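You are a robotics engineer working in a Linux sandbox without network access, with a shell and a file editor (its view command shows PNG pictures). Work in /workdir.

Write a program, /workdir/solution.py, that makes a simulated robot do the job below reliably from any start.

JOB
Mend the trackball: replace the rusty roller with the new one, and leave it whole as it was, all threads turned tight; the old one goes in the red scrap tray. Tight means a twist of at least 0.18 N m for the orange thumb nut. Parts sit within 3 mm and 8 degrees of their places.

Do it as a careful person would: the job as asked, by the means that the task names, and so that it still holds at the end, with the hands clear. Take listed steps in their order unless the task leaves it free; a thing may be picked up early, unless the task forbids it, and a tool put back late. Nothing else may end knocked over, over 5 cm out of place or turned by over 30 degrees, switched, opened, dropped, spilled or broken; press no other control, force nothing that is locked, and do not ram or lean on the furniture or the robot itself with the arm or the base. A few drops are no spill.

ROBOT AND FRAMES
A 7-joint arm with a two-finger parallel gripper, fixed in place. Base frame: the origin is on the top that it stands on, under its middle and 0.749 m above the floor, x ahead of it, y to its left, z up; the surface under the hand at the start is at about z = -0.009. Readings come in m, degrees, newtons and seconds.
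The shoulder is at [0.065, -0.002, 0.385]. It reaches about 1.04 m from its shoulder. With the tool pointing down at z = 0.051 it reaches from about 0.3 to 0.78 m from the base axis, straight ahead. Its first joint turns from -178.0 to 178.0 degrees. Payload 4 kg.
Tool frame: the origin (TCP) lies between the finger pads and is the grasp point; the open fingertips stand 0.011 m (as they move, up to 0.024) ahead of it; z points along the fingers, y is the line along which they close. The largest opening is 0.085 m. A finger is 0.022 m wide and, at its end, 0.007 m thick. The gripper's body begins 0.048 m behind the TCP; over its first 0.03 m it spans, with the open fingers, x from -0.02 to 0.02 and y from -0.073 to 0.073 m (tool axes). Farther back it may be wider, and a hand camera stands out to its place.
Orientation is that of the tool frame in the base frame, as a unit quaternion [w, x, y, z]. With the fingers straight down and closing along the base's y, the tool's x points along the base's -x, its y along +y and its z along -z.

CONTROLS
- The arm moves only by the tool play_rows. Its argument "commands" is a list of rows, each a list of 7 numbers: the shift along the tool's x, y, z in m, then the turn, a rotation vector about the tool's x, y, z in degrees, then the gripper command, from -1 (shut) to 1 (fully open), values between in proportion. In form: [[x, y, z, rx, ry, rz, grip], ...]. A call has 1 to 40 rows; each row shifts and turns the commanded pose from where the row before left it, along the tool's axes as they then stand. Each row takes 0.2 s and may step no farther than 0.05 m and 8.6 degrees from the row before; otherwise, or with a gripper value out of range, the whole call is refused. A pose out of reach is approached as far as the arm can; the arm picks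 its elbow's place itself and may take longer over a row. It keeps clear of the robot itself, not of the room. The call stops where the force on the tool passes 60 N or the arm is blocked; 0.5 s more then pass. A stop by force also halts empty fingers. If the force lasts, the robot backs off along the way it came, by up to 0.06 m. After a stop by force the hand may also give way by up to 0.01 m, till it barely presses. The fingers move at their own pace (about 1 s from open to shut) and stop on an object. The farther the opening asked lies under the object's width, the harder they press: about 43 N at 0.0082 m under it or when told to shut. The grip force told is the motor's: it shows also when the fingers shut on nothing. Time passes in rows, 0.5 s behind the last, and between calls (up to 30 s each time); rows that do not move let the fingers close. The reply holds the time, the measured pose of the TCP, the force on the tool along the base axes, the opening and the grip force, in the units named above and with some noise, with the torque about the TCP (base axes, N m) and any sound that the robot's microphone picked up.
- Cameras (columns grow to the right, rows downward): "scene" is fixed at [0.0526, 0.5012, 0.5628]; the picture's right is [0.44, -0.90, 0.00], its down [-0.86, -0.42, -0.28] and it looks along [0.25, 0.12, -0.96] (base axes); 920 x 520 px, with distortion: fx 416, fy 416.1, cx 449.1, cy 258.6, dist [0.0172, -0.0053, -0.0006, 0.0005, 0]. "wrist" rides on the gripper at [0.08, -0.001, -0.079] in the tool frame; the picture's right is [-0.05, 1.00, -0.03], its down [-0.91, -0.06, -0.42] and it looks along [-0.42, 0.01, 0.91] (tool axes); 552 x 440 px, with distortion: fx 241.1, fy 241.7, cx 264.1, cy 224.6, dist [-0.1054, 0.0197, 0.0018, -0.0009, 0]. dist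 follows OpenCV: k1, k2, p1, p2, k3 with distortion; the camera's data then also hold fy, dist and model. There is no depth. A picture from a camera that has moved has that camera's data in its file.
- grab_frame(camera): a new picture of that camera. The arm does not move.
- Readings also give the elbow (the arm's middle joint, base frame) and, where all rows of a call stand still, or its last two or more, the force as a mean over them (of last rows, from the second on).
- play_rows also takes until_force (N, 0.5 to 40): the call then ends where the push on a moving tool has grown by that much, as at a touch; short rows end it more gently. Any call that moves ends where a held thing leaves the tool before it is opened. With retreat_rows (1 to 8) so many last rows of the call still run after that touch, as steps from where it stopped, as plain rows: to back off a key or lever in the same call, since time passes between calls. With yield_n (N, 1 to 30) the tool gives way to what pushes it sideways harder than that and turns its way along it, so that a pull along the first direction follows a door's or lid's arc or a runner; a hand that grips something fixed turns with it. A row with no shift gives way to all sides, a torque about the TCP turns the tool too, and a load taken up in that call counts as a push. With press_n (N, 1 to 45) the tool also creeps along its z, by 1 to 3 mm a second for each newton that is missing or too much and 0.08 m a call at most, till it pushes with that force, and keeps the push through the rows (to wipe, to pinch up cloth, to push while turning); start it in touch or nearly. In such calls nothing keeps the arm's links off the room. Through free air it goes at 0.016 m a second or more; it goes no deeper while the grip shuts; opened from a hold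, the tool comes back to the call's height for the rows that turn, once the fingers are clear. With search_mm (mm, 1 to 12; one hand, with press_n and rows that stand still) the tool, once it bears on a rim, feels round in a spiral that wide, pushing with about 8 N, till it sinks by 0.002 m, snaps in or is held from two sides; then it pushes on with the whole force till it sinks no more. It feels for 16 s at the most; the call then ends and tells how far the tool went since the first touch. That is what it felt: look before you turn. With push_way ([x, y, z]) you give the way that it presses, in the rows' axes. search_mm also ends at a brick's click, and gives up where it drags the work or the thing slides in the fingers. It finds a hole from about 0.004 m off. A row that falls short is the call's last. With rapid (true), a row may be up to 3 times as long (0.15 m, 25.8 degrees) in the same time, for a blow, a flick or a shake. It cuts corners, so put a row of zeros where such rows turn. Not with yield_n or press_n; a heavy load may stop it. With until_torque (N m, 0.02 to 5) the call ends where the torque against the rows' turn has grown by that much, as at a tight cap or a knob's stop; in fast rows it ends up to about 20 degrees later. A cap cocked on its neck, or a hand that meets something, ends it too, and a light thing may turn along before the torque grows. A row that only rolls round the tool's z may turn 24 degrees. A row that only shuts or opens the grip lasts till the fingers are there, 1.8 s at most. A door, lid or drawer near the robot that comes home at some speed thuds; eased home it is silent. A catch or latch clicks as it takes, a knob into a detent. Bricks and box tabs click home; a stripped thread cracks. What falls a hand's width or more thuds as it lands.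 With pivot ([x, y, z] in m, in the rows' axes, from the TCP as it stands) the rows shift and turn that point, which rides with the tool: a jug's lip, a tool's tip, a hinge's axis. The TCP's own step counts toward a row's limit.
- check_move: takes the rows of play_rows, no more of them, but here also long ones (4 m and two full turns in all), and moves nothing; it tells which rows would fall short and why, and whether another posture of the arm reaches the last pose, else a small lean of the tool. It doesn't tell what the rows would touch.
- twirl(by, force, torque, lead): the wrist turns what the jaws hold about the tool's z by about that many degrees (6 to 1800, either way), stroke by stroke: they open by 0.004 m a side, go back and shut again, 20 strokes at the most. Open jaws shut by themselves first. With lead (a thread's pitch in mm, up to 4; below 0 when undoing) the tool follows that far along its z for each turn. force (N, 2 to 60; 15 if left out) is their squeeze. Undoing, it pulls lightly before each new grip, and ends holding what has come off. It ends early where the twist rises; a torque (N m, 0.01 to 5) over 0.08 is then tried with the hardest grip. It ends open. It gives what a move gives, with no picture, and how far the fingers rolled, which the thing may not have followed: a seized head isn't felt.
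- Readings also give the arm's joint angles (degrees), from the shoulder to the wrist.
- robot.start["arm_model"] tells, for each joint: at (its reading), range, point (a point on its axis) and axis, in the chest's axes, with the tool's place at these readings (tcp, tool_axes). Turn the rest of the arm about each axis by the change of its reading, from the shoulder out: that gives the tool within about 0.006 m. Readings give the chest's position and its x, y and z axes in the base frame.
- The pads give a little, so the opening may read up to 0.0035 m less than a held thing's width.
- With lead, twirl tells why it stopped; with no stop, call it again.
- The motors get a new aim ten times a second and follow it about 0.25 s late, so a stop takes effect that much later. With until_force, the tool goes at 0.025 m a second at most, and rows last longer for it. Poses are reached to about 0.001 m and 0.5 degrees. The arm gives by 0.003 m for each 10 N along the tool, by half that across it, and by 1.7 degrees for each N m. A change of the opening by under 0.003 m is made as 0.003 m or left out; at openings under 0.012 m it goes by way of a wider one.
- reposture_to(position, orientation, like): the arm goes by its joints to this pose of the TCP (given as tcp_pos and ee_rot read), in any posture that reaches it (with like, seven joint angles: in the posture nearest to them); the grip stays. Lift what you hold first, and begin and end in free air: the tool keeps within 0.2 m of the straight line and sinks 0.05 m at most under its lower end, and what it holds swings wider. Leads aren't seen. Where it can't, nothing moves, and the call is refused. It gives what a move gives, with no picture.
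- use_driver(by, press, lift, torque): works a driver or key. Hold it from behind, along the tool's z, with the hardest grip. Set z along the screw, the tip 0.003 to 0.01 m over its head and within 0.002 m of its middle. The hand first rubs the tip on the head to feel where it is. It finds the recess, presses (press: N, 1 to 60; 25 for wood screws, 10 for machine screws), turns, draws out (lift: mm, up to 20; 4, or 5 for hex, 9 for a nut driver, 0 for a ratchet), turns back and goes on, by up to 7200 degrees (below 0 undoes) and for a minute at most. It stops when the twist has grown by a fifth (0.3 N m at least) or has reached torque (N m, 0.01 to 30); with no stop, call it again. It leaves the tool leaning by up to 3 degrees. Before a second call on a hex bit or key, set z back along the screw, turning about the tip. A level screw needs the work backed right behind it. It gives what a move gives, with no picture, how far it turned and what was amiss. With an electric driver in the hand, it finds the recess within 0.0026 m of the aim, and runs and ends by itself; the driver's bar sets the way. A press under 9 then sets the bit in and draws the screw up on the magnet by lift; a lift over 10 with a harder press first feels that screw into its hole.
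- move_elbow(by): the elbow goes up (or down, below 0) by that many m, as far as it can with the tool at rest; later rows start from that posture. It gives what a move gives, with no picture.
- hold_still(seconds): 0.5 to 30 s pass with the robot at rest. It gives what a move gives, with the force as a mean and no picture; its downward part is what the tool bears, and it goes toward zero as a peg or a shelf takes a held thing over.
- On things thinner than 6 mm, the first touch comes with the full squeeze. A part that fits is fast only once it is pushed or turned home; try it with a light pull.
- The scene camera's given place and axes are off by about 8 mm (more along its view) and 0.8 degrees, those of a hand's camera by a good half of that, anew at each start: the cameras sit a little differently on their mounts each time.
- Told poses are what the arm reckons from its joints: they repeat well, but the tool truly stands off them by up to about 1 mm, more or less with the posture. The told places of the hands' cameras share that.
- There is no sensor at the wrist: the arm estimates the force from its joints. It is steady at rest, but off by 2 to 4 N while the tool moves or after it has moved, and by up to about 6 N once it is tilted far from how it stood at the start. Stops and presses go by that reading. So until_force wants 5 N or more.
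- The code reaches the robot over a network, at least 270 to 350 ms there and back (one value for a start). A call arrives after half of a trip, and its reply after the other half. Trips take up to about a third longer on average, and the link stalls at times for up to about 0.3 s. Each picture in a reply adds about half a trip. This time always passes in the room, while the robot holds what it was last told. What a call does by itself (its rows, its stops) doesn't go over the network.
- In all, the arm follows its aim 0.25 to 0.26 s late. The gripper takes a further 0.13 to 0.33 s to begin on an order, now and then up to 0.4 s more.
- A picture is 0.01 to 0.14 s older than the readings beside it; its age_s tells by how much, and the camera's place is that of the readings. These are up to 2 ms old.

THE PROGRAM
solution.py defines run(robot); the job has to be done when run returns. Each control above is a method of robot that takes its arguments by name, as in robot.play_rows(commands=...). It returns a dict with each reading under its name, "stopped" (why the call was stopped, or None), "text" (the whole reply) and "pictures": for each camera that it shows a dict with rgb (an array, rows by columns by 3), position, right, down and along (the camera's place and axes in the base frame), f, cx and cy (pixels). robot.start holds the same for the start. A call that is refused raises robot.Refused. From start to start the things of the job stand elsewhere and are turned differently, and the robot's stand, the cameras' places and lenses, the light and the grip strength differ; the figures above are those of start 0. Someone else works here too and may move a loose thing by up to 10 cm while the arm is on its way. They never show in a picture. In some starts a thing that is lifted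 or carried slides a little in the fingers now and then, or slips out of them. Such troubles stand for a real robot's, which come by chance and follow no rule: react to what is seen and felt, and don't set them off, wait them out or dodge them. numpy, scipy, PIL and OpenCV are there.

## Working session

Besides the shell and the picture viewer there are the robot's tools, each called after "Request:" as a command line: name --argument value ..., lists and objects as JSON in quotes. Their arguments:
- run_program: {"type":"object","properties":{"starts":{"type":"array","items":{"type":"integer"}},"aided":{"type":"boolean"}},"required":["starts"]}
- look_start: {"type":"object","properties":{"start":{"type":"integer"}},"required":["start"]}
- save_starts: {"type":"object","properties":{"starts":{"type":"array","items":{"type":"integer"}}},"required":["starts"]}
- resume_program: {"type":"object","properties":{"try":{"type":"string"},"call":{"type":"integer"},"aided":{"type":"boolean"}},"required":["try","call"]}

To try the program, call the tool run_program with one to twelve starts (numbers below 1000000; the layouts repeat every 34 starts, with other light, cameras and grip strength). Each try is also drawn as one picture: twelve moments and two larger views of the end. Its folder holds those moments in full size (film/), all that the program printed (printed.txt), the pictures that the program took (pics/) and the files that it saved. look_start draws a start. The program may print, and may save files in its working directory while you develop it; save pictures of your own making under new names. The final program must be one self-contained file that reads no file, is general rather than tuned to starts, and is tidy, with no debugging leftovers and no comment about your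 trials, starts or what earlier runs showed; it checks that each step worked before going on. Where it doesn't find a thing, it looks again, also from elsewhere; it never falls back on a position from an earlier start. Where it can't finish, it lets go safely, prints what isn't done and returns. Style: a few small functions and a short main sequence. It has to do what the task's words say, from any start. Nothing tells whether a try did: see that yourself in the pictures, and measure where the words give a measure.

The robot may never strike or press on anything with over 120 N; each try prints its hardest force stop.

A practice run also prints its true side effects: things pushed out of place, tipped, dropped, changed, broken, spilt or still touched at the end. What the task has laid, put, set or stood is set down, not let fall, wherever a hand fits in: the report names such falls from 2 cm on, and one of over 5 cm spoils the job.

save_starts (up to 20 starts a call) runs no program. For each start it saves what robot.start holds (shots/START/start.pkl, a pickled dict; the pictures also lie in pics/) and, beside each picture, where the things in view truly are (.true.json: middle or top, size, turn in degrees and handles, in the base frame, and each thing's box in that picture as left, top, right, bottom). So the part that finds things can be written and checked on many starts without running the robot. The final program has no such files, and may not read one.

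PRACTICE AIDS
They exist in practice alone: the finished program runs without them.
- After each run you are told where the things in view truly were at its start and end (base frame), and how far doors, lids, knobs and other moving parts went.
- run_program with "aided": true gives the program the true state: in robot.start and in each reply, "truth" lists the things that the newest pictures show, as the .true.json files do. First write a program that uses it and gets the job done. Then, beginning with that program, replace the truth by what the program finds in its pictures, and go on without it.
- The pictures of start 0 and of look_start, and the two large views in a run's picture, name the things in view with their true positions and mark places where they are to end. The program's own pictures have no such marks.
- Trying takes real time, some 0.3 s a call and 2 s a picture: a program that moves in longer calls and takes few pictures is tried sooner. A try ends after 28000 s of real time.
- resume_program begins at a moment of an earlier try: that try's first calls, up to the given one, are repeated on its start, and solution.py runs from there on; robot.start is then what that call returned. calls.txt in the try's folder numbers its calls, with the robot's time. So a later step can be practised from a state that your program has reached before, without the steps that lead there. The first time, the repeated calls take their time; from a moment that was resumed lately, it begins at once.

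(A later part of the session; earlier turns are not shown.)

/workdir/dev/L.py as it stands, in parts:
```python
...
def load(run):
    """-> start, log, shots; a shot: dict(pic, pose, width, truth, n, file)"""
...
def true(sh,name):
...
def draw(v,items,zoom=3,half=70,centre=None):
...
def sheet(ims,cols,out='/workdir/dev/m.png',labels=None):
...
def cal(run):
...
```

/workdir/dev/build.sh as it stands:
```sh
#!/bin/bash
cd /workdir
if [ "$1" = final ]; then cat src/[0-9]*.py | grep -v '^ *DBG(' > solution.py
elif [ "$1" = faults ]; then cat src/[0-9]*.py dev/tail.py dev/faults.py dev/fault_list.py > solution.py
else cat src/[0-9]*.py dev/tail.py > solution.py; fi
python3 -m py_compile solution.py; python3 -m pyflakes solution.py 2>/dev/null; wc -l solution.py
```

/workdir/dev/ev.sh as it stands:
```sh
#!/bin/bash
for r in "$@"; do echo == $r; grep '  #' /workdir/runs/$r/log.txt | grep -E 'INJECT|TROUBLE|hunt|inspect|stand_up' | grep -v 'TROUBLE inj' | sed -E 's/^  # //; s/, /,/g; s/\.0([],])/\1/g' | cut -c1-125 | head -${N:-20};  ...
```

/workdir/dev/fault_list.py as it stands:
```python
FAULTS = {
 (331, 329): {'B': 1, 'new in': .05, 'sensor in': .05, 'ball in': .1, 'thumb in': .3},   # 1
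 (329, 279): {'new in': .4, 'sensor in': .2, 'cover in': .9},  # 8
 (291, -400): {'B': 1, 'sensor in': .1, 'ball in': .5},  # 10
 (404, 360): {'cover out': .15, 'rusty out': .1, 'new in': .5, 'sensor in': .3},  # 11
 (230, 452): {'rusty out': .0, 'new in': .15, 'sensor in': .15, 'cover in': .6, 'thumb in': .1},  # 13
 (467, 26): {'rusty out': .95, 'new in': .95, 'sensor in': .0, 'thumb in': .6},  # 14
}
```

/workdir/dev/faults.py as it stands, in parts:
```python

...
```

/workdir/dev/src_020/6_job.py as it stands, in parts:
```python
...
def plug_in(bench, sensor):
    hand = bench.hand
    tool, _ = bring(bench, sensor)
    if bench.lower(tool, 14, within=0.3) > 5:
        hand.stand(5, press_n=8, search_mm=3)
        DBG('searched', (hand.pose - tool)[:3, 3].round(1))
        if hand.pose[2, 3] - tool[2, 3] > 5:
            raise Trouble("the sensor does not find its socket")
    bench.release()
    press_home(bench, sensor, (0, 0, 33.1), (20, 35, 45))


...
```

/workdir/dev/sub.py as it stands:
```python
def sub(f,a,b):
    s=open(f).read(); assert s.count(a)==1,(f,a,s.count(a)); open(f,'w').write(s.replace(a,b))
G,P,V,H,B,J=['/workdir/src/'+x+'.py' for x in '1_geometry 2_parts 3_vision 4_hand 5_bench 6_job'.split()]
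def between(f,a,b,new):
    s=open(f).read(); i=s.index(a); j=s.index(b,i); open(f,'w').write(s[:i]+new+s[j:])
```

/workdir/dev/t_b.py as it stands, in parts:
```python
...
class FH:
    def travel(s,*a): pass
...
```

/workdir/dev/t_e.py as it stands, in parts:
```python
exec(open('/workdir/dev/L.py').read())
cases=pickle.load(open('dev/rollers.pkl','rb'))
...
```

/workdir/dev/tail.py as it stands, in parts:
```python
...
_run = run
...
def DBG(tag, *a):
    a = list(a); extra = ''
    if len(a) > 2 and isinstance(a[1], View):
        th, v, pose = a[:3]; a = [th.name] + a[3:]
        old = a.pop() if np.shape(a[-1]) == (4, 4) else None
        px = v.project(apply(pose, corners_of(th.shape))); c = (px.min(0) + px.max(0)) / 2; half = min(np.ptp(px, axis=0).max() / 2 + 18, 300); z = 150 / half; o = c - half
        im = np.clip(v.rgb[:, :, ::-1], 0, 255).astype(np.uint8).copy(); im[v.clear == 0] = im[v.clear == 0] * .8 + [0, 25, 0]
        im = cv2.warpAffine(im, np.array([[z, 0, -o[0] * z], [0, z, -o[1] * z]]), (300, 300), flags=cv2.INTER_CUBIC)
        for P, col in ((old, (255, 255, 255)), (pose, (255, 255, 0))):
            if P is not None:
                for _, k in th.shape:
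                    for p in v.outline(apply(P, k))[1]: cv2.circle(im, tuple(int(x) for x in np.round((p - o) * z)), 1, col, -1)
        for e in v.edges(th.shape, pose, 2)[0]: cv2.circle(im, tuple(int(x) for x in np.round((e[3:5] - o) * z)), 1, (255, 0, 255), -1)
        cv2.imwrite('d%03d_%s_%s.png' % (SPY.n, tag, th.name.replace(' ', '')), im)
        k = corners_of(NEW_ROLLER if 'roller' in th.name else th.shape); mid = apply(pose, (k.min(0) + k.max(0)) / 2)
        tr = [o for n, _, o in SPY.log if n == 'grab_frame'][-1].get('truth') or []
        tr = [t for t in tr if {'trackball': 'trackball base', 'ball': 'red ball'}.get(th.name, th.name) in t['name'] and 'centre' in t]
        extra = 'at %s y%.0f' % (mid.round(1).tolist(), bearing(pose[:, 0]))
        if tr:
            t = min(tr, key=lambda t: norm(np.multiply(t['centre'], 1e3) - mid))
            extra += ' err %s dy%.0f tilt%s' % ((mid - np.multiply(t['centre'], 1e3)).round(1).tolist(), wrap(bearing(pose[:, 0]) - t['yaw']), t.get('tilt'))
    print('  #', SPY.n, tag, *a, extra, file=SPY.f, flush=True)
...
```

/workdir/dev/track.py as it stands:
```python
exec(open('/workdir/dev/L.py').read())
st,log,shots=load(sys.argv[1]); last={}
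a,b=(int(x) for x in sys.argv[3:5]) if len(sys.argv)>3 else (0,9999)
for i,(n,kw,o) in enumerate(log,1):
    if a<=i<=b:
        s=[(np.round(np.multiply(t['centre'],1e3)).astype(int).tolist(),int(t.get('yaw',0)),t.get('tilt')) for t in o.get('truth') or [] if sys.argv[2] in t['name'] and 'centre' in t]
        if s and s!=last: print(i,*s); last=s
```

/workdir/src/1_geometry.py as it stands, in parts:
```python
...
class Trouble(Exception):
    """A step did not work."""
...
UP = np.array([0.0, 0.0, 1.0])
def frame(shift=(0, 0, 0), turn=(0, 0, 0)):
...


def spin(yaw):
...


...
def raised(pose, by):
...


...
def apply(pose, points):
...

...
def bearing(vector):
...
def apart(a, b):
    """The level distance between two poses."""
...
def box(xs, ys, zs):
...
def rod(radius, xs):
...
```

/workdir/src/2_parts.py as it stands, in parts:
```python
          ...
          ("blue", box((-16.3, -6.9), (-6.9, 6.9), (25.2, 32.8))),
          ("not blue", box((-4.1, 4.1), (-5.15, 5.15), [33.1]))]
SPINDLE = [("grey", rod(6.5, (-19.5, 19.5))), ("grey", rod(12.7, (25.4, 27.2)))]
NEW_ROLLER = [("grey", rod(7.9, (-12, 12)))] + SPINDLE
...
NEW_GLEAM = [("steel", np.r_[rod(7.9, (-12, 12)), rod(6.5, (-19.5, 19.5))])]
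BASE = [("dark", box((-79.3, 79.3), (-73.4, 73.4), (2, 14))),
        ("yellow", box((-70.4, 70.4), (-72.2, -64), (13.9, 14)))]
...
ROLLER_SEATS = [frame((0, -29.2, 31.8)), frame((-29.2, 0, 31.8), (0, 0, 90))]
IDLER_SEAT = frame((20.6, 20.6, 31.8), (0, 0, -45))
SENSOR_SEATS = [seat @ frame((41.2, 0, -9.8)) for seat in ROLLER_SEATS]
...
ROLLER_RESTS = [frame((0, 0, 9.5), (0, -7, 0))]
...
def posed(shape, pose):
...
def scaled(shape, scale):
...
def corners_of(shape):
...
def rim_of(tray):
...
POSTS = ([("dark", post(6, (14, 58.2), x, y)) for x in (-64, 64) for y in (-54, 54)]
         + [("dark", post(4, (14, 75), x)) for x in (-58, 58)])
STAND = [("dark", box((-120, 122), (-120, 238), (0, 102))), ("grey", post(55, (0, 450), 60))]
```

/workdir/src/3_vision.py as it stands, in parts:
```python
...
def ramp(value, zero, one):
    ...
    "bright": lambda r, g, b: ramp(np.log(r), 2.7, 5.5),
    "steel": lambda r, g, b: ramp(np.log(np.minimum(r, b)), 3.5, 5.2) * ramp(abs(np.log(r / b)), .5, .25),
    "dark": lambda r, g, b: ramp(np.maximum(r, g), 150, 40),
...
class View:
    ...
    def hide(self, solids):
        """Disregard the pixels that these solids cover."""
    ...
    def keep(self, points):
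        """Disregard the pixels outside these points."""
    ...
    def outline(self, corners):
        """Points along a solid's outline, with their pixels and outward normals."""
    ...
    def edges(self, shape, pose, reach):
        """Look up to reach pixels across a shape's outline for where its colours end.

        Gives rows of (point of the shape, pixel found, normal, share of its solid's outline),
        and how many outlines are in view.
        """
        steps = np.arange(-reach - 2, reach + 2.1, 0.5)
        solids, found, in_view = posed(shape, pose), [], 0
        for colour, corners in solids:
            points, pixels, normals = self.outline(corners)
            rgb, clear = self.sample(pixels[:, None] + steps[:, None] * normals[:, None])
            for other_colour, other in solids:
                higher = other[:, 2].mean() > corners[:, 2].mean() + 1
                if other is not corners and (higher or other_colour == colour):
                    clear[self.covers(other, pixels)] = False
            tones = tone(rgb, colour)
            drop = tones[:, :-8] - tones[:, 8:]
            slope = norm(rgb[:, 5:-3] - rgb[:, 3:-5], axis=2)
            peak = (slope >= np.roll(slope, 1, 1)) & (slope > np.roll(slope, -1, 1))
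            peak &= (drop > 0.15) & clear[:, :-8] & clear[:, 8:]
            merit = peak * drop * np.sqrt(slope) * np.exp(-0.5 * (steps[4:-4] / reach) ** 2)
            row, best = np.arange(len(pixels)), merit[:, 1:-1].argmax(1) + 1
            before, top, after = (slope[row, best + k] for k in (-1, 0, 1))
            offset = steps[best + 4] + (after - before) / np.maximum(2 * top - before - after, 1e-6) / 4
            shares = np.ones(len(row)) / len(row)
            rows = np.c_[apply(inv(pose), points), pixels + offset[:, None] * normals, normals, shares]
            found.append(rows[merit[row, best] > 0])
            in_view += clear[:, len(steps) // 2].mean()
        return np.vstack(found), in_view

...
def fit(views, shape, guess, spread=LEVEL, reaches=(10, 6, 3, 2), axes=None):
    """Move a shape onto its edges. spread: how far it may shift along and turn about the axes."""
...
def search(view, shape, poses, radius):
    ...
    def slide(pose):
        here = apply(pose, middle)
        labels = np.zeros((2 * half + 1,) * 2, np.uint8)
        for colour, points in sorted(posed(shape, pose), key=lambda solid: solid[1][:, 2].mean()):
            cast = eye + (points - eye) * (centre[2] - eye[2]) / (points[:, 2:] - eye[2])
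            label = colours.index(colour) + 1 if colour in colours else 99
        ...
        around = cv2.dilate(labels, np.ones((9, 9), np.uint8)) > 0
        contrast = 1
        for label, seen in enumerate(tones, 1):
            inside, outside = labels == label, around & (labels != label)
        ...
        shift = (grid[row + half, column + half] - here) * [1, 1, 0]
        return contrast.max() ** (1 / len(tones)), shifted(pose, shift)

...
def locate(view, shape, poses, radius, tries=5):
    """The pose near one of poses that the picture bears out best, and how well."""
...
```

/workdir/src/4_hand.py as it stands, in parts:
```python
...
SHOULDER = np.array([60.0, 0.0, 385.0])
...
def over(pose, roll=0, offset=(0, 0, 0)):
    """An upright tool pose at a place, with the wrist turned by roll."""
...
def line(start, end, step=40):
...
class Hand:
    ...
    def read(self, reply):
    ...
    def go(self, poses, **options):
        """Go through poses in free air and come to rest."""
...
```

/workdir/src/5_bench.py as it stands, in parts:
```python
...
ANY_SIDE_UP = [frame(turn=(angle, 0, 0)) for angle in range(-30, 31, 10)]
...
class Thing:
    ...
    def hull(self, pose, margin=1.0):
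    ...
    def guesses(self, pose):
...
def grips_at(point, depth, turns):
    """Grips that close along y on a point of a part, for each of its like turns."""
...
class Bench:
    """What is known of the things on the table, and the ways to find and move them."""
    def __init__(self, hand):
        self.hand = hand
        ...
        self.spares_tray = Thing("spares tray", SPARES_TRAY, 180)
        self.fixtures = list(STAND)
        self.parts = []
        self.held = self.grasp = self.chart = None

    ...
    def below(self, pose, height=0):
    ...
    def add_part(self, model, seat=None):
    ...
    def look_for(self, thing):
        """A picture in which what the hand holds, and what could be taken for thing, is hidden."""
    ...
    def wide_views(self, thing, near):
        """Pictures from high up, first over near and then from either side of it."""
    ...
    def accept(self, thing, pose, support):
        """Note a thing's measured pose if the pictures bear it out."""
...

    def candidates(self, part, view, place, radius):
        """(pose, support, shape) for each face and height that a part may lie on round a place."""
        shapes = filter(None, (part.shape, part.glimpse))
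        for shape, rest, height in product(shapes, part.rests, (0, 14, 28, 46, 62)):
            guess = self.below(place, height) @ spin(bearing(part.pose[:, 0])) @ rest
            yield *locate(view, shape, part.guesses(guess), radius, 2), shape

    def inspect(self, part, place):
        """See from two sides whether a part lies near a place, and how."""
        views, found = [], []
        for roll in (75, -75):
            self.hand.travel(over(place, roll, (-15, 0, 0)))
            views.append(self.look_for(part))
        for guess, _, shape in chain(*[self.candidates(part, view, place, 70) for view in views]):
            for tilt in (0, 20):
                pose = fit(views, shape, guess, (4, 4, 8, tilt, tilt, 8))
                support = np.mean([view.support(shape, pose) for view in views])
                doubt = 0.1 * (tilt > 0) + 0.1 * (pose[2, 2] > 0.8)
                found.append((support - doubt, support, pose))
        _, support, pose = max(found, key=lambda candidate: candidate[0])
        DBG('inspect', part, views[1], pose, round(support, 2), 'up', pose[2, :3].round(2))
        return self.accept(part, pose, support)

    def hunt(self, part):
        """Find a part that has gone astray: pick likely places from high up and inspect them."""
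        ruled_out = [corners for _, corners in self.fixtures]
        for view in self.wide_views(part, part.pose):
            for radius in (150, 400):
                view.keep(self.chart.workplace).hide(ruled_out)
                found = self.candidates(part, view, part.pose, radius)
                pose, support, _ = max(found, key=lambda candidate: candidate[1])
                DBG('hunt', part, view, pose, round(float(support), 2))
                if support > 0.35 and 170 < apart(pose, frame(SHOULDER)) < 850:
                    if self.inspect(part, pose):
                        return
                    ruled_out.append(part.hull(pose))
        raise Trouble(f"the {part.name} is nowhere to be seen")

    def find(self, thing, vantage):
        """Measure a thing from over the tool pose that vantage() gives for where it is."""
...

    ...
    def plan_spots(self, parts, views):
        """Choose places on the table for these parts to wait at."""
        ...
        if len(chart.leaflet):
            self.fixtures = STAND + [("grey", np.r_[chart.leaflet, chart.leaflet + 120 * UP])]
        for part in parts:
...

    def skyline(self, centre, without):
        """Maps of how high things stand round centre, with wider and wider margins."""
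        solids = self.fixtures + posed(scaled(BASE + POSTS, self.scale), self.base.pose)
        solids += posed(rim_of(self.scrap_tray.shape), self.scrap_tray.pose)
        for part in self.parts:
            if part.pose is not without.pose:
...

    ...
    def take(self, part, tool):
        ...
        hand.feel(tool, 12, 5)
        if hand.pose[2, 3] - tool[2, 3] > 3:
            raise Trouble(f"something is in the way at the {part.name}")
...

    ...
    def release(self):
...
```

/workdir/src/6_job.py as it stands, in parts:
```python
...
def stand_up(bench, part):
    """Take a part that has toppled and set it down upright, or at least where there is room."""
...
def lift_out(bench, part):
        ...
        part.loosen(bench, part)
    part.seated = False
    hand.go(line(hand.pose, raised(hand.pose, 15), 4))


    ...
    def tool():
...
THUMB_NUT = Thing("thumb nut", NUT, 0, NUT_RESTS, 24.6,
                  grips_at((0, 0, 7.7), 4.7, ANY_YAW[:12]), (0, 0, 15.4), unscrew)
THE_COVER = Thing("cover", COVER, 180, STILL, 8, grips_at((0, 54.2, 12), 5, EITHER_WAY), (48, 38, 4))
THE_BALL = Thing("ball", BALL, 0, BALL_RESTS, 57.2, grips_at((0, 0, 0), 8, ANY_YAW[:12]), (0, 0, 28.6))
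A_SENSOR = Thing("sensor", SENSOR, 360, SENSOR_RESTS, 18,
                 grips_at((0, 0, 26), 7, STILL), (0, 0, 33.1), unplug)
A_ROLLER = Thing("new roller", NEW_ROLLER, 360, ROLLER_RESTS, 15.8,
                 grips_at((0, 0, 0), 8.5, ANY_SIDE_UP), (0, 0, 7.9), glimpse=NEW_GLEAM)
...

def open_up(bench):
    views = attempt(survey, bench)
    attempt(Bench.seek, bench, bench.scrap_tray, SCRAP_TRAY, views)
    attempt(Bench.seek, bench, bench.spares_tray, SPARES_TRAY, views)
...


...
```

```bash
cd /workdir; python3 - <<'E'
exec(open('dev/sub.py').read())
between(P,'SPINDLE =','BASE = [','''ROLLER = [("grey", np.r_[rod(7.9, (-12, 12)), rod(6.3, (-19.5, 19.5))]),
          ("grey", rod(12.7, (25.4, 27.2)))]
GLEAM = [("not dull", rod(2.4, (-19, 19)) - 0.1 * UP)]
RUST = [("rust", rod(7.9, (-11, 11)))]
''')
between(V,'    "steel": lambda','    "dark"','''    "dull": lambda r, g, b: ramp(np.log(b), 5.6, 3.6),
''')
between(J,'A_ROLLER =','\n\ndef open_up','''A_ROLLER = Thing("new roller", GLEAM + ROLLER, 360, ROLLER_RESTS, 15.8,
                 grips_at((0, 0, 0), 7, ANY_SIDE_UP), (0, 0, 7.9), glimpse=GLEAM)
THE_RUSTY = replace(A_ROLLER, name="rusty roller", shape=ROLLER, glimpse=RUST)
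''')
between(B,'    def candidates(self','    def find(self','''    def candidates(self, part, view, place, radius):
        """(support, pose, shape, doubt) for each face and height that a part may lie on."""
        looks = [(part.shape, 0)] + [(part.glimpse, 0.18)] * bool(part.glimpse)
        for (shape, doubt), rest, height in product(looks, part.rests, (0, 14, 28, 46, 62)):
            guess = self.below(place, height) @ spin(bearing(part.pose[:, 0])) @ rest
            pose, support = locate(view, shape, part.guesses(guess), radius, 2)
            yield support - doubt, pose, shape, doubt

    def inspect(self, part, place):
        """See from two sides whether a part lies near a place, and how."""
        views, found = [], []
        for roll in (75, -75):
            self.hand.travel(over(place, roll, (-15, 0, 0)))
            views.append(self.look_for(part))
        candidates = chain(*[self.candidates(part, view, place, 70) for view in views])
        for (_, guess, shape, doubt), tilt in product(candidates, (0, 20)):
            pose = fit(views, shape, guess, (4, 4, 8, tilt, tilt, 8))
            support = np.mean([view.support(shape, pose) for view in views]) - doubt
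            found.append((support - 0.1 * (tilt > 0) - 0.1 * (pose[2, 2] > 0.8), support, pose))
        _, support, pose = max(found, key=lambda candidate: candidate[0])
        DBG('inspect', part, views[1], pose, round(support, 2), 'up', pose[2, :3].round(2))
        return self.accept(part, pose, support)

    def hunt(self, part):
        """Find a part that has gone astray: pick likely places from high up and inspect them."""
        ruled_out = [corners for _, corners in self.leaflet]
        for view in self.wide_views(part, part.pose):
            for radius in (150, 150, 400):
                view.keep(self.chart.workplace).hide(ruled_out)
                found = self.candidates(part, view, part.pose, radius)
                support, pose, *_ = max(found, key=lambda candidate: candidate[0])
                DBG('hunt', part, view, pose, round(float(support), 2))
                if support > 0.35 and 170 < apart(pose, frame(SHOULDER)) < 850 and self.inspect(part, pose):
                    return
                ruled_out.append(part.hull(pose))
        raise Trouble(f"the {part.name} is nowhere to be seen")

''')
sub(B,"        self.fixtures = list(STAND)\n","        self.leaflet = []\n")
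sub(B,"self.fixtures = STAND + [(","self.leaflet = [(")
sub(B,'''        solids = self.fixtures + posed(scaled(BASE + POSTS, self.scale), self.base.pose)
        solids += posed(rim_of(self.scrap_tray.shape), self.scrap_tray.pose)
''','''        solids = STAND + self.leaflet + posed(scaled(BASE + POSTS, self.scale), self.base.pose)
        for tray in self.scrap_tray, self.spares_tray:
            solids += posed(rim_of(tray.shape), tray.pose)
''')
sub(B,"if hand.pose[2, 3] - tool[2, 3] > 3:","if hand.pose[2, 3] - tool[2, 3] > 5:")
sub(J,'''    part.seated = False
    hand.go(line(hand.pose, raised(hand.pose, 15), 4))
''','''    part.seated, unladen = False, hand.force[2]
    hand.go(line(hand.pose, raised(hand.pose, 15), 4))
    if hand.force[2] < unladen - 7.5:
        hand.go(line(hand.pose, raised(hand.pose, -15), 4))
        bench.release()
        part.astray = True
        raise Trouble(f"something heavy came up with the {part.name}")
''')
E
grep -n 'ruled_out' src/5_bench.py; sed -i 's/NEW_ROLLER/ROLLER/' dev/tail.py
```

```text
172:        ruled_out = [corners for _, corners in self.leaflet]
175:                view.keep(self.chart.workplace).hide(ruled_out)
181:                ruled_out.append(part.hull(pose))
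```

```bash
cd /workdir; python3 - <<'E'
exec(open('dev/sub.py').read())
sub(B,"(150, 150, 400)","(150, 400)")
sub(B,''' < 850 and self.inspect(part, pose):
                    return
                ruled_out.append(part.hull(pose))
''',''' < 850:
                    if self.inspect(part, pose):
                        return
                    ruled_out.append(part.hull(pose))
''')
E
sed -i "s/(331, 329): {'B': 1, /(331, 329): {/" dev/fault_list.py; dev/build.sh faults
```

```text
1464 solution.py
```

Request:
run_program --starts '[1,8,10,11,13,14]' --aided true

```text
start 1: the program crashed; ended at 575 s after 209 calls; force stops 0; side effects: tb roller was dropped, not set down; picture: runs/024_start1/film.png
truly, at the start (base frame, m): trackball base middle [0.331, 0.329, 0.031], turned 129.0 degrees; new roller middle [0.251, 0.146, 0.014], turned 82.0 degrees; red ball middle [0.331, 0.329, 0.048], turned 129.0 degrees; trackball cover middle [0.331, 0.329, 0.062], turned 129.0 degrees; orange thumb nut middle [0.368, 0.284, 0.063], turned 129.0 degrees; orange thumb nut middle [0.295, 0.373, 0.063], turned 129.0 degrees; scrap top [0.382, 0.697, -0.002], turned 54.0 degrees; spares tray middle [0.211, 0.147, 0.005], turned 82.0 degrees
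truly, at the end (base frame, m): trackball base middle [0.331, 0.328, 0.031], turned 129.0 degrees; new roller middle [0.219, 0.153, 0.008], turned 119.0 degrees; steel roller middle [0.346, 0.302, 0.026], turned -141.0 degrees; idler roller middle [0.302, 0.331, 0.026], turned 84.0 degrees; red ball middle [0.237, 0.508, 0.023], turned 135.0 degrees; trackball cover middle [0.237, 0.508, 0.004], turned 30.0 degrees; optical sensor middle [0.388, 0.493, 0.011], turned 60.0 degrees; optical sensor middle [0.321, 0.283, 0.033], turned -141.0 degrees; orange thumb nut middle [0.166, 0.348, 0.002], turned 163.0 degrees; orange thumb nut middle [0.419, 0.436, 0.002], turned 120.0 degrees; rusty roller middle [0.389, 0.673, 0.008], turned 19.0 degrees; scrap top [0.382, 0.698, -0.002], turned 54.0 degrees; spares tray middle [0.215, 0.147, 0.005], turned 82.0 degrees

Traceback (most recent call last):
  File "solution.py", line 1404, in run
    try: _run(SPY)
         ~~~~^^^^^
  File "solution.py", line 1375, in run
    stage(bench)
    ~~~~~^^^^^^^
  File "solution.py", line 1358, in swap_roller
    attempt(put_in, bench, new, 18, ANY_SIDE_UP)
    ~~~~~~~^^^^^^^^^^^^^^^^^^^^^^^^^^^^^^^^^^^^^
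  File "solution.py", line 1313, in attempt
    return step(bench, *arguments)
  File "solution.py", line 1213, in put_in
    tool, _ = bring(bench, part, turns)
              ~~~~~^^^^^^^^^^^^^^^^^^^^
  File "solution.py", line 1180, in bring
    take_off(bench, part)
    ~~~~~~~~^^^^^^^^^^^^^
  File "solution.py", line 1130, in take_off
    lift_out(bench, part)
    ~~~~~~~~^^^^^^^^^^^^^
  File "solution.py", line 1108, in lift_out
    bench.reach_for(part)
    ~~~~~~~~~~~~~~~^^^^^^
  File "solution.py", line 926, in reach_for
    self.find(self.base if part.seated else part,
    ~~~~~~~~~^^^^^^^^^^^^^^^^^^^^^^^^^^^^^^^^^^^^
  File "solution.py", line 854, in find
    return self.hunt(thing)
           ~~~~~~~~~^^^^^^^
  File "solution.py", line 841, in hunt
    support, pose, *_ = max(found, key=lambda candidate: candidate[0])
                        ~~~^^^^^^^^^^^^^^^^^^^^^^^^^^^^^^^^^^^^^^^^^^^
  File "solution.py", line 816, in candidates
    pose, support = locate(view, shape, part.guesses(guess), radius, 2)
                    ~~~~~~^^^^^^^^^^^^^^^^^^^^^^^^^^^^^^^^^^^^^^^^^^^^^
  File "solution.py", line 396, in locate
    for contrast, pose in search(view, shape, poses, radius):
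                          ~~~~~~^^^^^^^^^^^^^^^^^^^^^^^^^^^^
  File "solution.py", line 390, in search
    return sorted((slide(slide(pose)[1]) for pose in poses), key=lambda found: -found[0])
  File "solution.py", line 390, in <genexpr>
    return sorted((slide(slide(pose)[1]) for pose in poses), key=lambda found: -found[0])
                         ~~~~~^^^^^^
  File "solution.py", line 386, in slide
    row, column = np.unravel_index(contrast.argmax(), contrast.shape)
                                   ^^^^^^^^^^^^^^^
AttributeError: 'int' object has no attribute 'argmax'

start 8: the program crashed; ended at 512 s after 192 calls; force stops 0; side effects: none; picture: runs/024_start8/film.png
truly, at the start (base frame, m): trackball base middle [0.329, 0.279, 0.032], turned 31.0 degrees; new roller middle [0.208, 0.123, 0.014], turned 49.0 degrees; red ball middle [0.329, 0.28, 0.048], turned 31.0 degrees; trackball cover middle [0.329, 0.279, 0.063], turned 31.0 degrees; orange thumb nut middle [0.279, 0.25, 0.064], turned 31.0 degrees; orange thumb nut middle [0.38, 0.309, 0.064], turned 31.0 degrees; scrap top [0.572, 0.557, -0.001], turned 31.0 degrees; spares tray middle [0.175, 0.146, 0.006], turned 49.0 degrees
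truly, at the end (base frame, m): trackball base middle [0.329, 0.279, 0.032], turned 31.0 degrees; new roller middle [0.314, 0.217, 0.019], turned -41.0 degrees; steel roller middle [0.302, 0.268, 0.027], turned 121.0 degrees; idler roller middle [0.337, 0.308, 0.027], turned -14.0 degrees; red ball middle [0.371, 0.495, 0.023], turned 59.0 degrees; trackball cover middle [0.372, 0.495, 0.004], turned 0.0 degrees; optical sensor middle [0.249, 0.379, 0.011], turned 60.0 degrees; optical sensor middle [0.285, 0.296, 0.033], turned 121.0 degrees; orange thumb nut middle [0.463, 0.338, 0.002], turned -87.0 degrees; orange thumb nut middle [0.503, 0.401, 0.002], turned -89.0 degrees; rusty roller middle [0.552, 0.567, 0.009], turned 87.0 degrees; scrap top [0.573, 0.558, -0.001], turned 31.0 degrees; spares tray middle [0.175, 0.147, 0.006], turned 49.0 degrees

Traceback (most recent call last):
  File "solution.py", line 1404, in run
    try: _run(SPY)
         ~~~~^^^^^
  File "solution.py", line 1375, in run
    stage(bench)
    ~~~~~^^^^^^^
  File "solution.py", line 1358, in swap_roller
    attempt(put_in, bench, new, 18, ANY_SIDE_UP)
    ~~~~~~~^^^^^^^^^^^^^^^^^^^^^^^^^^^^^^^^^^^^^
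  File "solution.py", line 1313, in attempt
    return step(bench, *arguments)
  File "solution.py", line 1213, in put_in
    tool, _ = bring(bench, part, turns)
              ~~~~~^^^^^^^^^^^^^^^^^^^^
  File "solution.py", line 1180, in bring
    take_off(bench, part)
    ~~~~~~~~^^^^^^^^^^^^^
  File "solution.py", line 1130, in take_off
    lift_out(bench, part)
    ~~~~~~~~^^^^^^^^^^^^^
  File "solution.py", line 1108, in lift_out
    bench.reach_for(part)
    ~~~~~~~~~~~~~~~^^^^^^
  File "solution.py", line 926, in reach_for
    self.find(self.base if part.seated else part,
    ~~~~~~~~~^^^^^^^^^^^^^^^^^^^^^^^^^^^^^^^^^^^^
  File "solution.py", line 854, in find
    return self.hunt(thing)
           ~~~~~~~~~^^^^^^^
  File "solution.py", line 841, in hunt
    support, pose, *_ = max(found, key=lambda candidate: candidate[0])
                        ~~~^^^^^^^^^^^^^^^^^^^^^^^^^^^^^^^^^^^^^^^^^^^
  File "solution.py", line 816, in candidates
    pose, support = locate(view, shape, part.guesses(guess), radius, 2)
                    ~~~~~~^^^^^^^^^^^^^^^^^^^^^^^^^^^^^^^^^^^^^^^^^^^^^
  File "solution.py", line 396, in locate
    for contrast, pose in search(view, shape, poses, radius):
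                          ~~~~~~^^^^^^^^^^^^^^^^^^^^^^^^^^^^
  File "solution.py", line 390, in search
    return sorted((slide(slide(pose)[1]) for pose in poses), key=lambda found: -found[0])
  File "solution.py", line 390, in <genexpr>
    return sorted((slide(slide(pose)[1]) for pose in poses), key=lambda found: -found[0])
                         ~~~~~^^^^^^
  File "solution.py", line 386, in slide
    row, column = np.unravel_index(contrast.argmax(), contrast.shape)
                                   ^^^^^^^^^^^^^^^
AttributeError: 'int' object has no attribute 'argmax'

start 10: the program ran to its end; ended at 845 s after 281 calls; force stops 0; side effects: none; picture: runs/024_start10/film.png
truly, at the start (base frame, m): trackball base middle [0.291, -0.4, 0.038], turned 83.0 degrees; new roller middle [0.309, -0.771, 0.02], turned 71.0 degrees; red ball middle [0.291, -0.4, 0.054], turned 83.0 degrees; trackball cover middle [0.291, -0.4, 0.068], turned 83.0 degrees; orange thumb nut middle [0.284, -0.458, 0.07], turned 83.0 degrees; orange thumb nut middle [0.299, -0.342, 0.07], turned 83.0 degrees; scrap top [0.162, -0.2, 0.004], turned 92.0 degrees; red scrap tray middle [0.162, -0.2, 0.013], turned 92.0 degrees; trackball leaflet middle [-0.061, -0.545, 0.133], turned 102.0 degrees
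truly, at the end (base frame, m): trackball base middle [0.291, -0.4, 0.038], turned 83.0 degrees; new roller middle [0.284, -0.429, 0.032], turned 173.0 degrees; steel roller middle [0.182, -0.22, 0.014], turned -148.0 degrees; idler roller middle [0.273, -0.377, 0.032], turned 38.0 degrees; red ball middle [0.165, -0.559, 0.029], turned 105.0 degrees; trackball cover middle [0.165, -0.56, 0.01], turned 135.0 degrees; optical sensor middle [0.325, -0.368, 0.039], turned 83.0 degrees; optical sensor middle [0.329, -0.377, 0.064], turned 120.0 degrees; orange thumb nut middle [0.326, -0.55, 0.007], turned -160.0 degrees; orange thumb nut middle [0.158, -0.394, 0.007], turned -164.0 degrees; rusty roller middle [0.321, -0.4, 0.032], turned 83.0 degrees; scrap top [0.162, -0.2, 0.004], turned 92.0 degrees; red scrap tray middle [0.162, -0.2, 0.013], turned 92.0 degrees; spares tray middle [0.27, -0.762, 0.011], turned 71.0 degrees; trackball leaflet middle [-0.061, -0.545, 0.133], turned 102.0 degrees
plug_in, try 1: injected sensor in
plug_in, try 2: the fingers missed the sensor
plug_in, try 3: the fingers missed the sensor
plug_in, try 4: something lies where the sensor was to be set down
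plug_in, try 5: the sensor is out of reach
Stopped, as plug_in keeps failing. Not done: swap the roller, close it again.
calls 281 real 741 cpu 76

start 11: the program ran to its end; ended at 717 s after 245 calls; force stops 0; side effects: tb roller worn was dropped, not set down; picture: runs/024_start11/film.png
truly, at the start (base frame, m): trackball base middle [0.404, 0.36, 0.032], turned 152.0 degrees; new roller middle [0.656, 0.405, 0.012], turned -155.0 degrees; red ball middle [0.404, 0.36, 0.049], turned 152.0 degrees; trackball cover middle [0.404, 0.36, 0.065], turned 152.0 degrees; orange thumb nut middle [0.459, 0.331, 0.066], turned 152.0 degrees; orange thumb nut middle [0.348, 0.39, 0.066], turned 152.0 degrees; scrap top [0.103, 0.275, -0.005], turned -171.0 degrees; red scrap tray middle [0.103, 0.275, 0.005], turned -171.0 degrees; trackball leaflet middle [0.468, 0.016, 0.124], turned -166.0 degrees
truly, at the end (base frame, m): trackball base middle [0.403, 0.36, 0.032], turned 152.0 degrees; new roller middle [0.656, 0.405, 0.012], turned -155.0 degrees; steel roller middle [0.429, 0.342, 0.025], turned -118.0 degrees; idler roller middle [0.372, 0.351, 0.026], turned 107.0 degrees; red ball middle [0.29, 0.212, 0.022], turned 106.0 degrees; trackball cover middle [0.29, 0.212, 0.002], turned -30.0 degrees; optical sensor middle [0.268, 0.406, 0.009], turned -120.0 degrees; optical sensor middle [0.412, 0.311, 0.033], turned -118.0 degrees; orange thumb nut middle [0.442, 0.192, -0.001], turned 135.0 degrees; orange thumb nut middle [0.514, 0.255, -0.001], turned 106.0 degrees; rusty roller middle [0.388, 0.381, 0.017], turned 159.0 degrees; scrap top [0.103, 0.275, -0.005], turned -171.0 degrees; spares tray middle [0.679, 0.368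, 0.003], turned -155.0 degrees; red scrap tray middle [0.103, 0.275, 0.005], turned -171.0 degrees; trackball leaflet middle [0.468, 0.016, 0.124], turned -166.0 degrees
take_off, try 1: injected cover out
scrap, try 1: injected rusty out
scrap, try 2: something is in the way at the rusty roller
scrap, try 3: something is in the way at the rusty roller
scrap, try 4: something is in the way at the rusty roller
scrap, try 5: something is in the way at the rusty roller
Stopped, as scrap keeps failing. Not done: swap the roller, close it again.
calls 245 real 642 cpu 48

start 13: the program crashed; ended at 567 s after 204 calls; force stops 0; side effects: tb roller was dropped, not set down; picture: runs/024_start13/film.png
truly, at the start (base frame, m): trackball base middle [0.23, 0.452, 0.03], turned -151.0 degrees; new roller middle [0.521, 0.6, 0.013], turned -136.0 degrees; red ball middle [0.23, 0.452, 0.046], turned -151.0 degrees; trackball cover middle [0.23, 0.452, 0.06], turned -151.0 degrees; orange thumb nut middle [0.28, 0.479, 0.062], turned -151.0 degrees; orange thumb nut middle [0.18, 0.425, 0.062], turned -151.0 degrees; scrap top [0.048, 0.295, -0.002], turned -156.0 degrees; red scrap tray middle [0.048, 0.295, 0.007], turned -156.0 degrees
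truly, at the end (base frame, m): trackball base middle [0.23, 0.452, 0.03], turned -151.0 degrees; new roller middle [0.472, 0.603, 0.007], turned -124.0 degrees; steel roller middle [0.257, 0.462, 0.025], turned -61.0 degrees; idler roller middle [0.223, 0.424, 0.025], turned 164.0 degrees; red ball middle [0.45, 0.394, 0.022], turned -135.0 degrees; trackball cover middle [0.451, 0.395, 0.004], turned 45.0 degrees; optical sensor middle [0.333, 0.558, 0.01], turned -120.0 degrees; optical sensor middle [0.272, 0.434, 0.031], turned -61.0 degrees; orange thumb nut middle [0.367, 0.495, 0.001], turned 85.0 degrees; orange thumb nut middle [0.298, 0.338, 0.001], turned 92.0 degrees; rusty roller middle [0.075, 0.285, 0.007], turned -97.0 degrees; scrap top [0.048, 0.295, -0.002], turned -156.0 degrees; trackball leaflet middle [0.471, 0.165, 0.126], turned -155.0 degrees; spares tray middle [0.55, 0.575, 0.004], turned -136.0 degrees

Traceback (most recent call last):
  File "solution.py", line 1404, in run
    try: _run(SPY)
         ~~~~^^^^^
  File "solution.py", line 1375, in run
    stage(bench)
    ~~~~~^^^^^^^
  File "solution.py", line 1358, in swap_roller
    attempt(put_in, bench, new, 18, ANY_SIDE_UP)
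    ~~~~~~~^^^^^^^^^^^^^^^^^^^^^^^^^^^^^^^^^^^^^
  File "solution.py", line 1313, in attempt
    return step(bench, *arguments)
  File "solution.py", line 1213, in put_in
    tool, _ = bring(bench, part, turns)
              ~~~~~^^^^^^^^^^^^^^^^^^^^
  File "solution.py", line 1180, in bring
    take_off(bench, part)
    ~~~~~~~~^^^^^^^^^^^^^
  File "solution.py", line 1130, in take_off
    lift_out(bench, part)
    ~~~~~~~~^^^^^^^^^^^^^
  File "solution.py", line 1108, in lift_out
    bench.reach_for(part)
    ~~~~~~~~~~~~~~~^^^^^^
  File "solution.py", line 926, in reach_for
    self.find(self.base if part.seated else part,
    ~~~~~~~~~^^^^^^^^^^^^^^^^^^^^^^^^^^^^^^^^^^^^
  File "solution.py", line 854, in find
    return self.hunt(thing)
           ~~~~~~~~~^^^^^^^
  File "solution.py", line 841, in hunt
    support, pose, *_ = max(found, key=lambda candidate: candidate[0])
                        ~~~^^^^^^^^^^^^^^^^^^^^^^^^^^^^^^^^^^^^^^^^^^^
  File "solution.py", line 816, in candidates
    pose, support = locate(view, shape, part.guesses(guess), radius, 2)
                    ~~~~~~^^^^^^^^^^^^^^^^^^^^^^^^^^^^^^^^^^^^^^^^^^^^^
  File "solution.py", line 396, in locate
    for contrast, pose in search(view, shape, poses, radius):
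                          ~~~~~~^^^^^^^^^^^^^^^^^^^^^^^^^^^^
  File "solution.py", line 390, in search
    return sorted((slide(slide(pose)[1]) for pose in poses), key=lambda found: -found[0])
  File "solution.py", line 390, in <genexpr>
    return sorted((slide(slide(pose)[1]) for pose in poses), key=lambda found: -found[0])
                         ~~~~~^^^^^^
  File "solution.py", line 386, in slide
    row, column = np.unravel_index(contrast.argmax(), contrast.shape)
                                   ^^^^^^^^^^^^^^^
AttributeError: 'int' object has no attribute 'argmax'

start 14: the program crashed; ended at 561 s after 205 calls; force stops 0; side effects: none; picture: runs/024_start14/film.png
truly, at the start (base frame, m): trackball base middle [0.467, 0.026, 0.029], turned -6.0 degrees; new roller middle [0.236, -0.131, 0.012], turned 14.0 degrees; red ball middle [0.467, 0.026, 0.045], turned -6.0 degrees; trackball cover middle [0.467, 0.026, 0.06], turned -6.0 degrees; orange thumb nut middle [0.41, 0.032, 0.061], turned -6.0 degrees; orange thumb nut middle [0.524, 0.02, 0.061], turned -6.0 degrees; scrap top [0.818, 0.038, -0.003], turned -2.0 degrees; spares tray middle [0.223, -0.094, 0.003], turned 14.0 degrees
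truly, at the end (base frame, m): trackball base middle [0.467, 0.025, 0.029], turned -7.0 degrees; new roller middle [0.435, -0.026, 0.014], turned -85.0 degrees; steel roller middle [0.439, 0.033, 0.024], turned 84.0 degrees; idler roller middle [0.49, 0.043, 0.024], turned -52.0 degrees; red ball middle [0.651, -0.048, 0.021], turned 15.0 degrees; trackball cover middle [0.652, -0.047, 0.002], turned -90.0 degrees; optical sensor middle [0.391, -0.126, 0.009], turned -15.0 degrees; optical sensor middle [0.443, 0.064, 0.031], turned 83.0 degrees; orange thumb nut middle [0.461, -0.108, 0.0], turned -178.0 degrees; orange thumb nut middle [0.616, 0.085, 0.0], turned -116.0 degrees; rusty roller middle [0.833, 0.021, 0.007], turned 177.0 degrees; scrap top [0.818, 0.038, -0.003], turned -2.0 degrees; trackball leaflet middle [0.47, 0.268, 0.125], turned 10.0 degrees; spares tray middle [0.223, -0.094, 0.003], turned 14.0 degrees

Traceback (most recent call last):
  File "solution.py", line 1404, in run
    try: _run(SPY)
         ~~~~^^^^^
  File "solution.py", line 1375, in run
    stage(bench)
    ~~~~~^^^^^^^
  File "solution.py", line 1358, in swap_roller
    attempt(put_in, bench, new, 18, ANY_SIDE_UP)
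    ~~~~~~~^^^^^^^^^^^^^^^^^^^^^^^^^^^^^^^^^^^^^
  File "solution.py", line 1313, in attempt
    return step(bench, *arguments)
  File "solution.py", line 1213, in put_in
    tool, _ = bring(bench, part, turns)
              ~~~~~^^^^^^^^^^^^^^^^^^^^
  File "solution.py", line 1180, in bring
    take_off(bench, part)
    ~~~~~~~~^^^^^^^^^^^^^
  File "solution.py", line 1130, in take_off
    lift_out(bench, part)
    ~~~~~~~~^^^^^^^^^^^^^
  File "solution.py", line 1108, in lift_out
    bench.reach_for(part)
    ~~~~~~~~~~~~~~~^^^^^^
  File "solution.py", line 926, in reach_for
    self.find(self.base if part.seated else part,
    ~~~~~~~~~^^^^^^^^^^^^^^^^^^^^^^^^^^^^^^^^^^^^
  File "solution.py", line 854, in find
    return self.hunt(thing)
           ~~~~~~~~~^^^^^^^
  File "solution.py", line 841, in hunt
    support, pose, *_ = max(found, key=lambda candidate: candidate[0])
                        ~~~^^^^^^^^^^^^^^^^^^^^^^^^^^^^^^^^^^^^^^^^^^^
  File "solution.py", line 816, in candidates
    pose, support = locate(view, shape, part.guesses(guess), radius, 2)
                    ~~~~~~^^^^^^^^^^^^^^^^^^^^^^^^^^^^^^^^^^^^^^^^^^^^^
  File "solution.py", line 396, in locate
    for contrast, pose in search(view, shape, poses, radius):
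                          ~~~~~~^^^^^^^^^^^^^^^^^^^^^^^^^^^^
  File "solution.py", line 390, in search
    return sorted((slide(slide(pose)[1]) for pose in poses), key=lambda found: -found[0])
  File "solution.py", line 390, in <genexpr>
    return sorted((slide(slide(pose)[1]) for pose in poses), key=lambda found: -found[0])
                         ~~~~~^^^^^^
  File "solution.py", line 386, in slide
    row, column = np.unravel_index(contrast.argmax(), contrast.shape)
                                   ^^^^^^^^^^^^^^^
AttributeError: 'int' object has no attribute 'argmax'
```

```bash
cd /workdir; python3 - <<'E'
exec(open('dev/sub.py').read())
sub(V,'''    "dull": lambda r, g, b: ramp(np.log(b), 5.6, 3.6),''','''    "pale": lambda r, g, b: ramp(np.log(b), 3.6, 5.6),''')
sub(P,'"not dull"','"pale"')
between(V,'        contrast = 1\n','        row, column = np.unravel','''        contrasts = []
        for label, seen in enumerate(tones, 1):
            inside, outside = labels == label, around & (labels != label)
            if inside.any():
                kernel = inside / inside.sum() - outside / max(outside.sum(), 1)
                contrasts.append(cv2.matchTemplate(seen, np.float32(kernel), cv2.TM_CCORR).clip(0))
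        if not contrasts:
            return 0, pose
        contrast = np.prod(contrasts, axis=0) ** (1 / len(contrasts))
''')
sub(V,"return contrast.max() ** (1 / len(tones)), shifted","return contrast.max(), shifted")
sub('dev/tail.py','''    try: _run(SPY)
''','''    try: _run(SPY)
    except Exception as e:
        import traceback; print('CRASH', repr(e), [(f.name, f.lineno) for f in traceback.extract_tb(e.__traceback__)[-4:]])
''')
E
N=16 dev/ev.sh 024_start10; N=8 dev/ev.sh 024_start11 | tail -4;  N=4 dev/ev.sh 024_start14; python3 dev/track.py 024_start10 optical 210 281 | cut -c1-90 | sed 's/(\[325, -368, 39\], 83, 0)//' | head -30
```

```text
== 024_start10
216 INJECT sensor in [([325,-368,39],83,0),([261,-285,9],120,90)] 
220 hunt sensor 0.84 at [254.2,-285.6,12.4] y-132 err [-6.8,-0.6,3.4] dy108 tilt90
224 inspect sensor 0.62 up [ 0. -1.  0.] at [257.9,-286.7,9.7] y120 err [-3.1,-1.7,0.7] dy-0 tilt90
224 stand_up [349,inf,928,inf,439,737,inf,inf,inf,inf,inf,inf,inf,586,inf,inf,257,inf] 
240 hunt sensor 0.74 at [280,-274.2,26.4] y-149 err [-3,-0.2,17.4] dy106 tilt90
244 inspect sensor 0.74 up [ 0.22  0.22 -0.95] at [280.6,-273,21.6] y-159 err [-2.4,1,12.6] dy96 tilt90
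244 stand_up [inf,inf,inf,339,580,522,inf,374,530,inf,inf,569,inf,inf,inf,inf,inf,inf] 
249 TROUBLE the fingers missed the sensor 
253 stand_up [inf,inf,inf,462,inf,522,inf,571,364,inf,inf,523,inf,inf,inf,inf,inf,inf] 
258 TROUBLE the fingers missed the sensor 
262 stand_up [inf,inf,inf,374,377,523,inf,inf,554,inf,inf,522,inf,inf,inf,inf,inf,inf] 
270 TROUBLE something lies where the sensor was to be set down 
275 TROUBLE the sensor is out of reach 
203 hunt rusty roller 0.69 at [390,381.1,15.6] y157 err [2,0.1,-1.4] dy-2 tilt7
207 inspect rusty roller 0.63 up [0.12 0.   0.99] at [395.7,378.9,21] y-16 err [7.7,-2.1,4] dy-175 tilt7
210 TROUBLE something is in the way at the rusty roller 
214 hunt rusty roller 0.69 at [389.7,381.2,15.6] y152 err [1.7,0.2,-1.4] dy-7 tilt7
== 024_start14
162 INJECT rusty out [([807,20,7],174,167)] 
166 hunt rusty roller 1.0 at [803.7,19,16.5] y174 err [-3.3,-1,9.5] dy-0 tilt167
170 inspect rusty roller 0.85 up [0.12 0.   0.99] at [807.8,19,6.8] y174 err [0.8,-1,-0.2] dy-0 tilt167
201 INJECT new in [([435,-26,14],-85,90)] 
210  ([301, -270, 17], 135, 0)
211  ([300, -271, 17], 135, 1)
212  ([300, -271, 32], 135, 1)
213  ([295, -286, 123], 135, 1)
214  ([261, -285, 9], 120, 90)
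229  ([283, -275, 129], 105, 90)
230  ([283, -274, 129], 105, 90)
231  ([282, -274, 40], 105, 90)
232  ([283, -274, 9], 105, 89)
233  ([283, -274, 9], 105, 90)
247  ([279, -276, 9], 103, 90)
248  ([278, -276, 9], 103, 90)
257  ([278, -283, 10], 100, 90)
258  ([278, -282, 9], 103, 90)
266  ([279, -283, 9], 105, 90)
267  ([285, -293, 129], 152, 13)
269  ([284, -294, 30], 152, 13)
270  ([285, -294, 17], 154, 14)
271  ([283, -294, 130], 154, 15)
272  ([258, -395, 300], -88, 80)
273  ([258, -395, 301], -88, 80)
274  ([332, -375, 301], 118, 75)
276  ([333, -375, 221], 118, 75)
277  ([332, -375, 141], 118, 75)
278  ([332, -375, 65], 118, 75)
279  ([329, -377, 64], 120, 90)
```

```bash
cd /workdir; python3 - <<'E'
exec(open('dev/sub.py').read())
sub(P,'''          ("not blue", box''','''          ("not bright", box((-4.4, 4.4), (-4.4, 4.4), (0, 8.4))),
          ("not blue", box''')
sub(V,'''            points, pixels, normals = self.outline(corners)
''','''            sight = self.pose[:3, 3] - corners[0]
            if np.ptp(corners @ pose[:3, 2]) < 0.01 and sight @ pose[:3, 2] < 0.4 * norm(sight):
                continue    # a mark on a face that is turned away
            points, pixels, normals = self.outline(corners)
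''')
E
cat >> dev/L.py <<'E'
class FH:
    def travel(s,*a): pass
def bench_at(run,n):
    st,log,shots=load(run); sc,tz,err=cal(run); T={}
    for _,_,o in log[:n]:
        for t in o.get('truth') or []:
            if 'centre' in t: T.setdefault(t['name'],[]); 
        for k in T:
            l=[t for t in o.get('truth') or [] if t['name']==k]
            if l and (len(l)>=len(T[k]) or k not in('orange thumb nut',)): T[k]=l
    b=Bench(FH()); b.scale,b.table=sc,tz
    P=lambda t:frame((*np.multiply(t['centre'][:2],1e3),tz),(0,0,t['yaw']))
    b.base.pose=P(T['trackball base'][0]); b.scrap_tray.pose=P(T['red scrap tray'][0]); b.spares_tray.pose=P(T['spares tray'][0])
    b.add_part(THE_COVER).pose=P(T['trackball cover'][0]); b.add_part(THE_BALL).pose=frame(np.multiply(T['red ball'][0]['centre'],1e3))
    for t in T['orange thumb nut']: b.add_part(THUMB_NUT).pose=P(t)
    for seat in [IDLER_SEAT,ROLLER_SEATS[1]]: b.add_part(A_ROLLER,seat)
    hi=[s for s in shots if s['cam']=='wrist' and s['pose'][2,3]>250][:2]
    b.plan_spots([],[view(s,err) for s in hi])
    return b,shots,err
E
cat > dev/t_b.py <<'E'
exec(open('/workdir/dev/L.py').read())
ims=[];lab=[]
def DBG(tag,*a):
    if tag in('inspect','hunt'):
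        k=corners_of(a[0].shape); print('  ',tag,apply(a[2],(k.min(0)+k.max(0))/2).round(1),round(bearing(a[2][:,0])),*a[3:]); ims.append(draw(a[1],[(a[0].shape,a[2])],2,50)); lab.append(tag)
    else: print('  ',tag,*a)
S=('optical',A_SENSOR); N=('new roller',A_ROLLER); R=('rusty roller',THE_RUSTY)
for run,n,(name,model) in eval(sys.argv[1]):
    b,shots,err=bench_at(run,n); i=[s['n'] for s in shots].index(n)
    b.add_part(A_SENSOR,SENSOR_SEATS[0 if run[4:] in('start1','start10') and model is A_SENSOR else 1])
    t=max(true(shots[i],name),key=lambda t:t['tilt']); p=np.multiply(t['centre'],1e3); print(run,p,t['yaw'],t['tilt'])
    part=b.add_part(model); part.pose=frame(p+[20,20,100])
    it=iter(shots[i-1:i+1]); b.hand.look=lambda:view(next(it),err)
    if b.inspect(part,frame(p+[10,-10,0])) and part.toppled:
        b.spot_of=lambda q:b.below(frame(p))
        def take(way,tool): print('   take',way.width.round(1),tool[:3,3],tool[:3,1],tool[:3,2])
        b.take=take; b.set_down=lambda g:print('   rest',g[0][2,:3]); stand_up(b,part)
sheet(ims,6,labels=lab)
E
python3 dev/t_b.py "[('024_start10',224,S),('024_start10',244,S),('022_start10',220,S),('022_start1',203,S),('022_start8',250,N),('023_start13',219,N),('023_start13',231,N),('023_start8',192,N)]"
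```

```text
024_start10 [ 261. -285.    9.] 120.0 90
   inspect [ 261.4 -284.7    9.2] 120 0.67 up [ 0. -1.  0.]
   stand_up [337.0, inf, 927.0, inf, 441.0, 725.0, inf, inf, inf, inf, inf, inf, inf, 661.0, inf, inf, 256.0, inf]
   handiest sensor 5 lean 0 roll -6
   take 33.4 [ 259.1  -280.52   29.2 ] [-0.87 -0.49  0.  ] [-0.  0. -1.]
   rest [ 0. -1.  0.]
024_start10 [ 283. -274.    9.] 105.0 90
   inspect [ 282.9 -274.3    8.9] 104 0.73 up [ 0. -1.  0.]
   stand_up [273.0, inf, 873.0, inf, 285.0, 611.0, inf, inf, inf, inf, inf, inf, inf, 547.0, inf, inf, 251.0, inf]
   handiest sensor 0 lean 0 roll -25
   take 33.4 [ 281.69 -269.71   28.92] [-0.97 -0.25  0.  ] [-0.  0. -1.]
   rest [ 0. -1.  0.]
022_start10 [ 283. -215.    9.] -169.0 90
   inspect [ 283.1 -214.6    9.5] -170 0.78 up [ 0. -1.  0.]
   stand_up [134.0, inf, 693.0, inf, 250.0, inf, inf, inf, inf, inf, inf, inf, inf, 352.0, 691.0, inf, 250.0, inf]
   handiest sensor 78 lean 50 roll 147
   take 23.4 [ 287.94 -240.81   22.87] [0.98 0.18 0.  ] [-0.14  0.75 -0.64]
   rest [0. 0. 1.]
022_start1 [327. 337.  27.] 148.0 128
   inspect [328.1 337.5  29.1] 148 0.47 up [0.89 0.   0.45]
022_start8 [314. 223.  19.] -6.0 82
   inspect [312.2 223.6  23.1] -6 0.82 up [0.12 0.   0.99]
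023_start13 [498. 624.   8.] -145.0 55
   inspect [497.8 624.4   9.3] -145 0.82 up [0.12 0.   0.99]
023_start13 [500. 622.   7.] -143.0 45
   inspect [499.5 622.9   9.5] -143 0.81 up [0.12 0.   0.99]
023_start8 [207. 246.   4.] 96.0 90
   inspect [207.  244.7   8.4] 96 0.8 up [0.12 0.   0.99]
```

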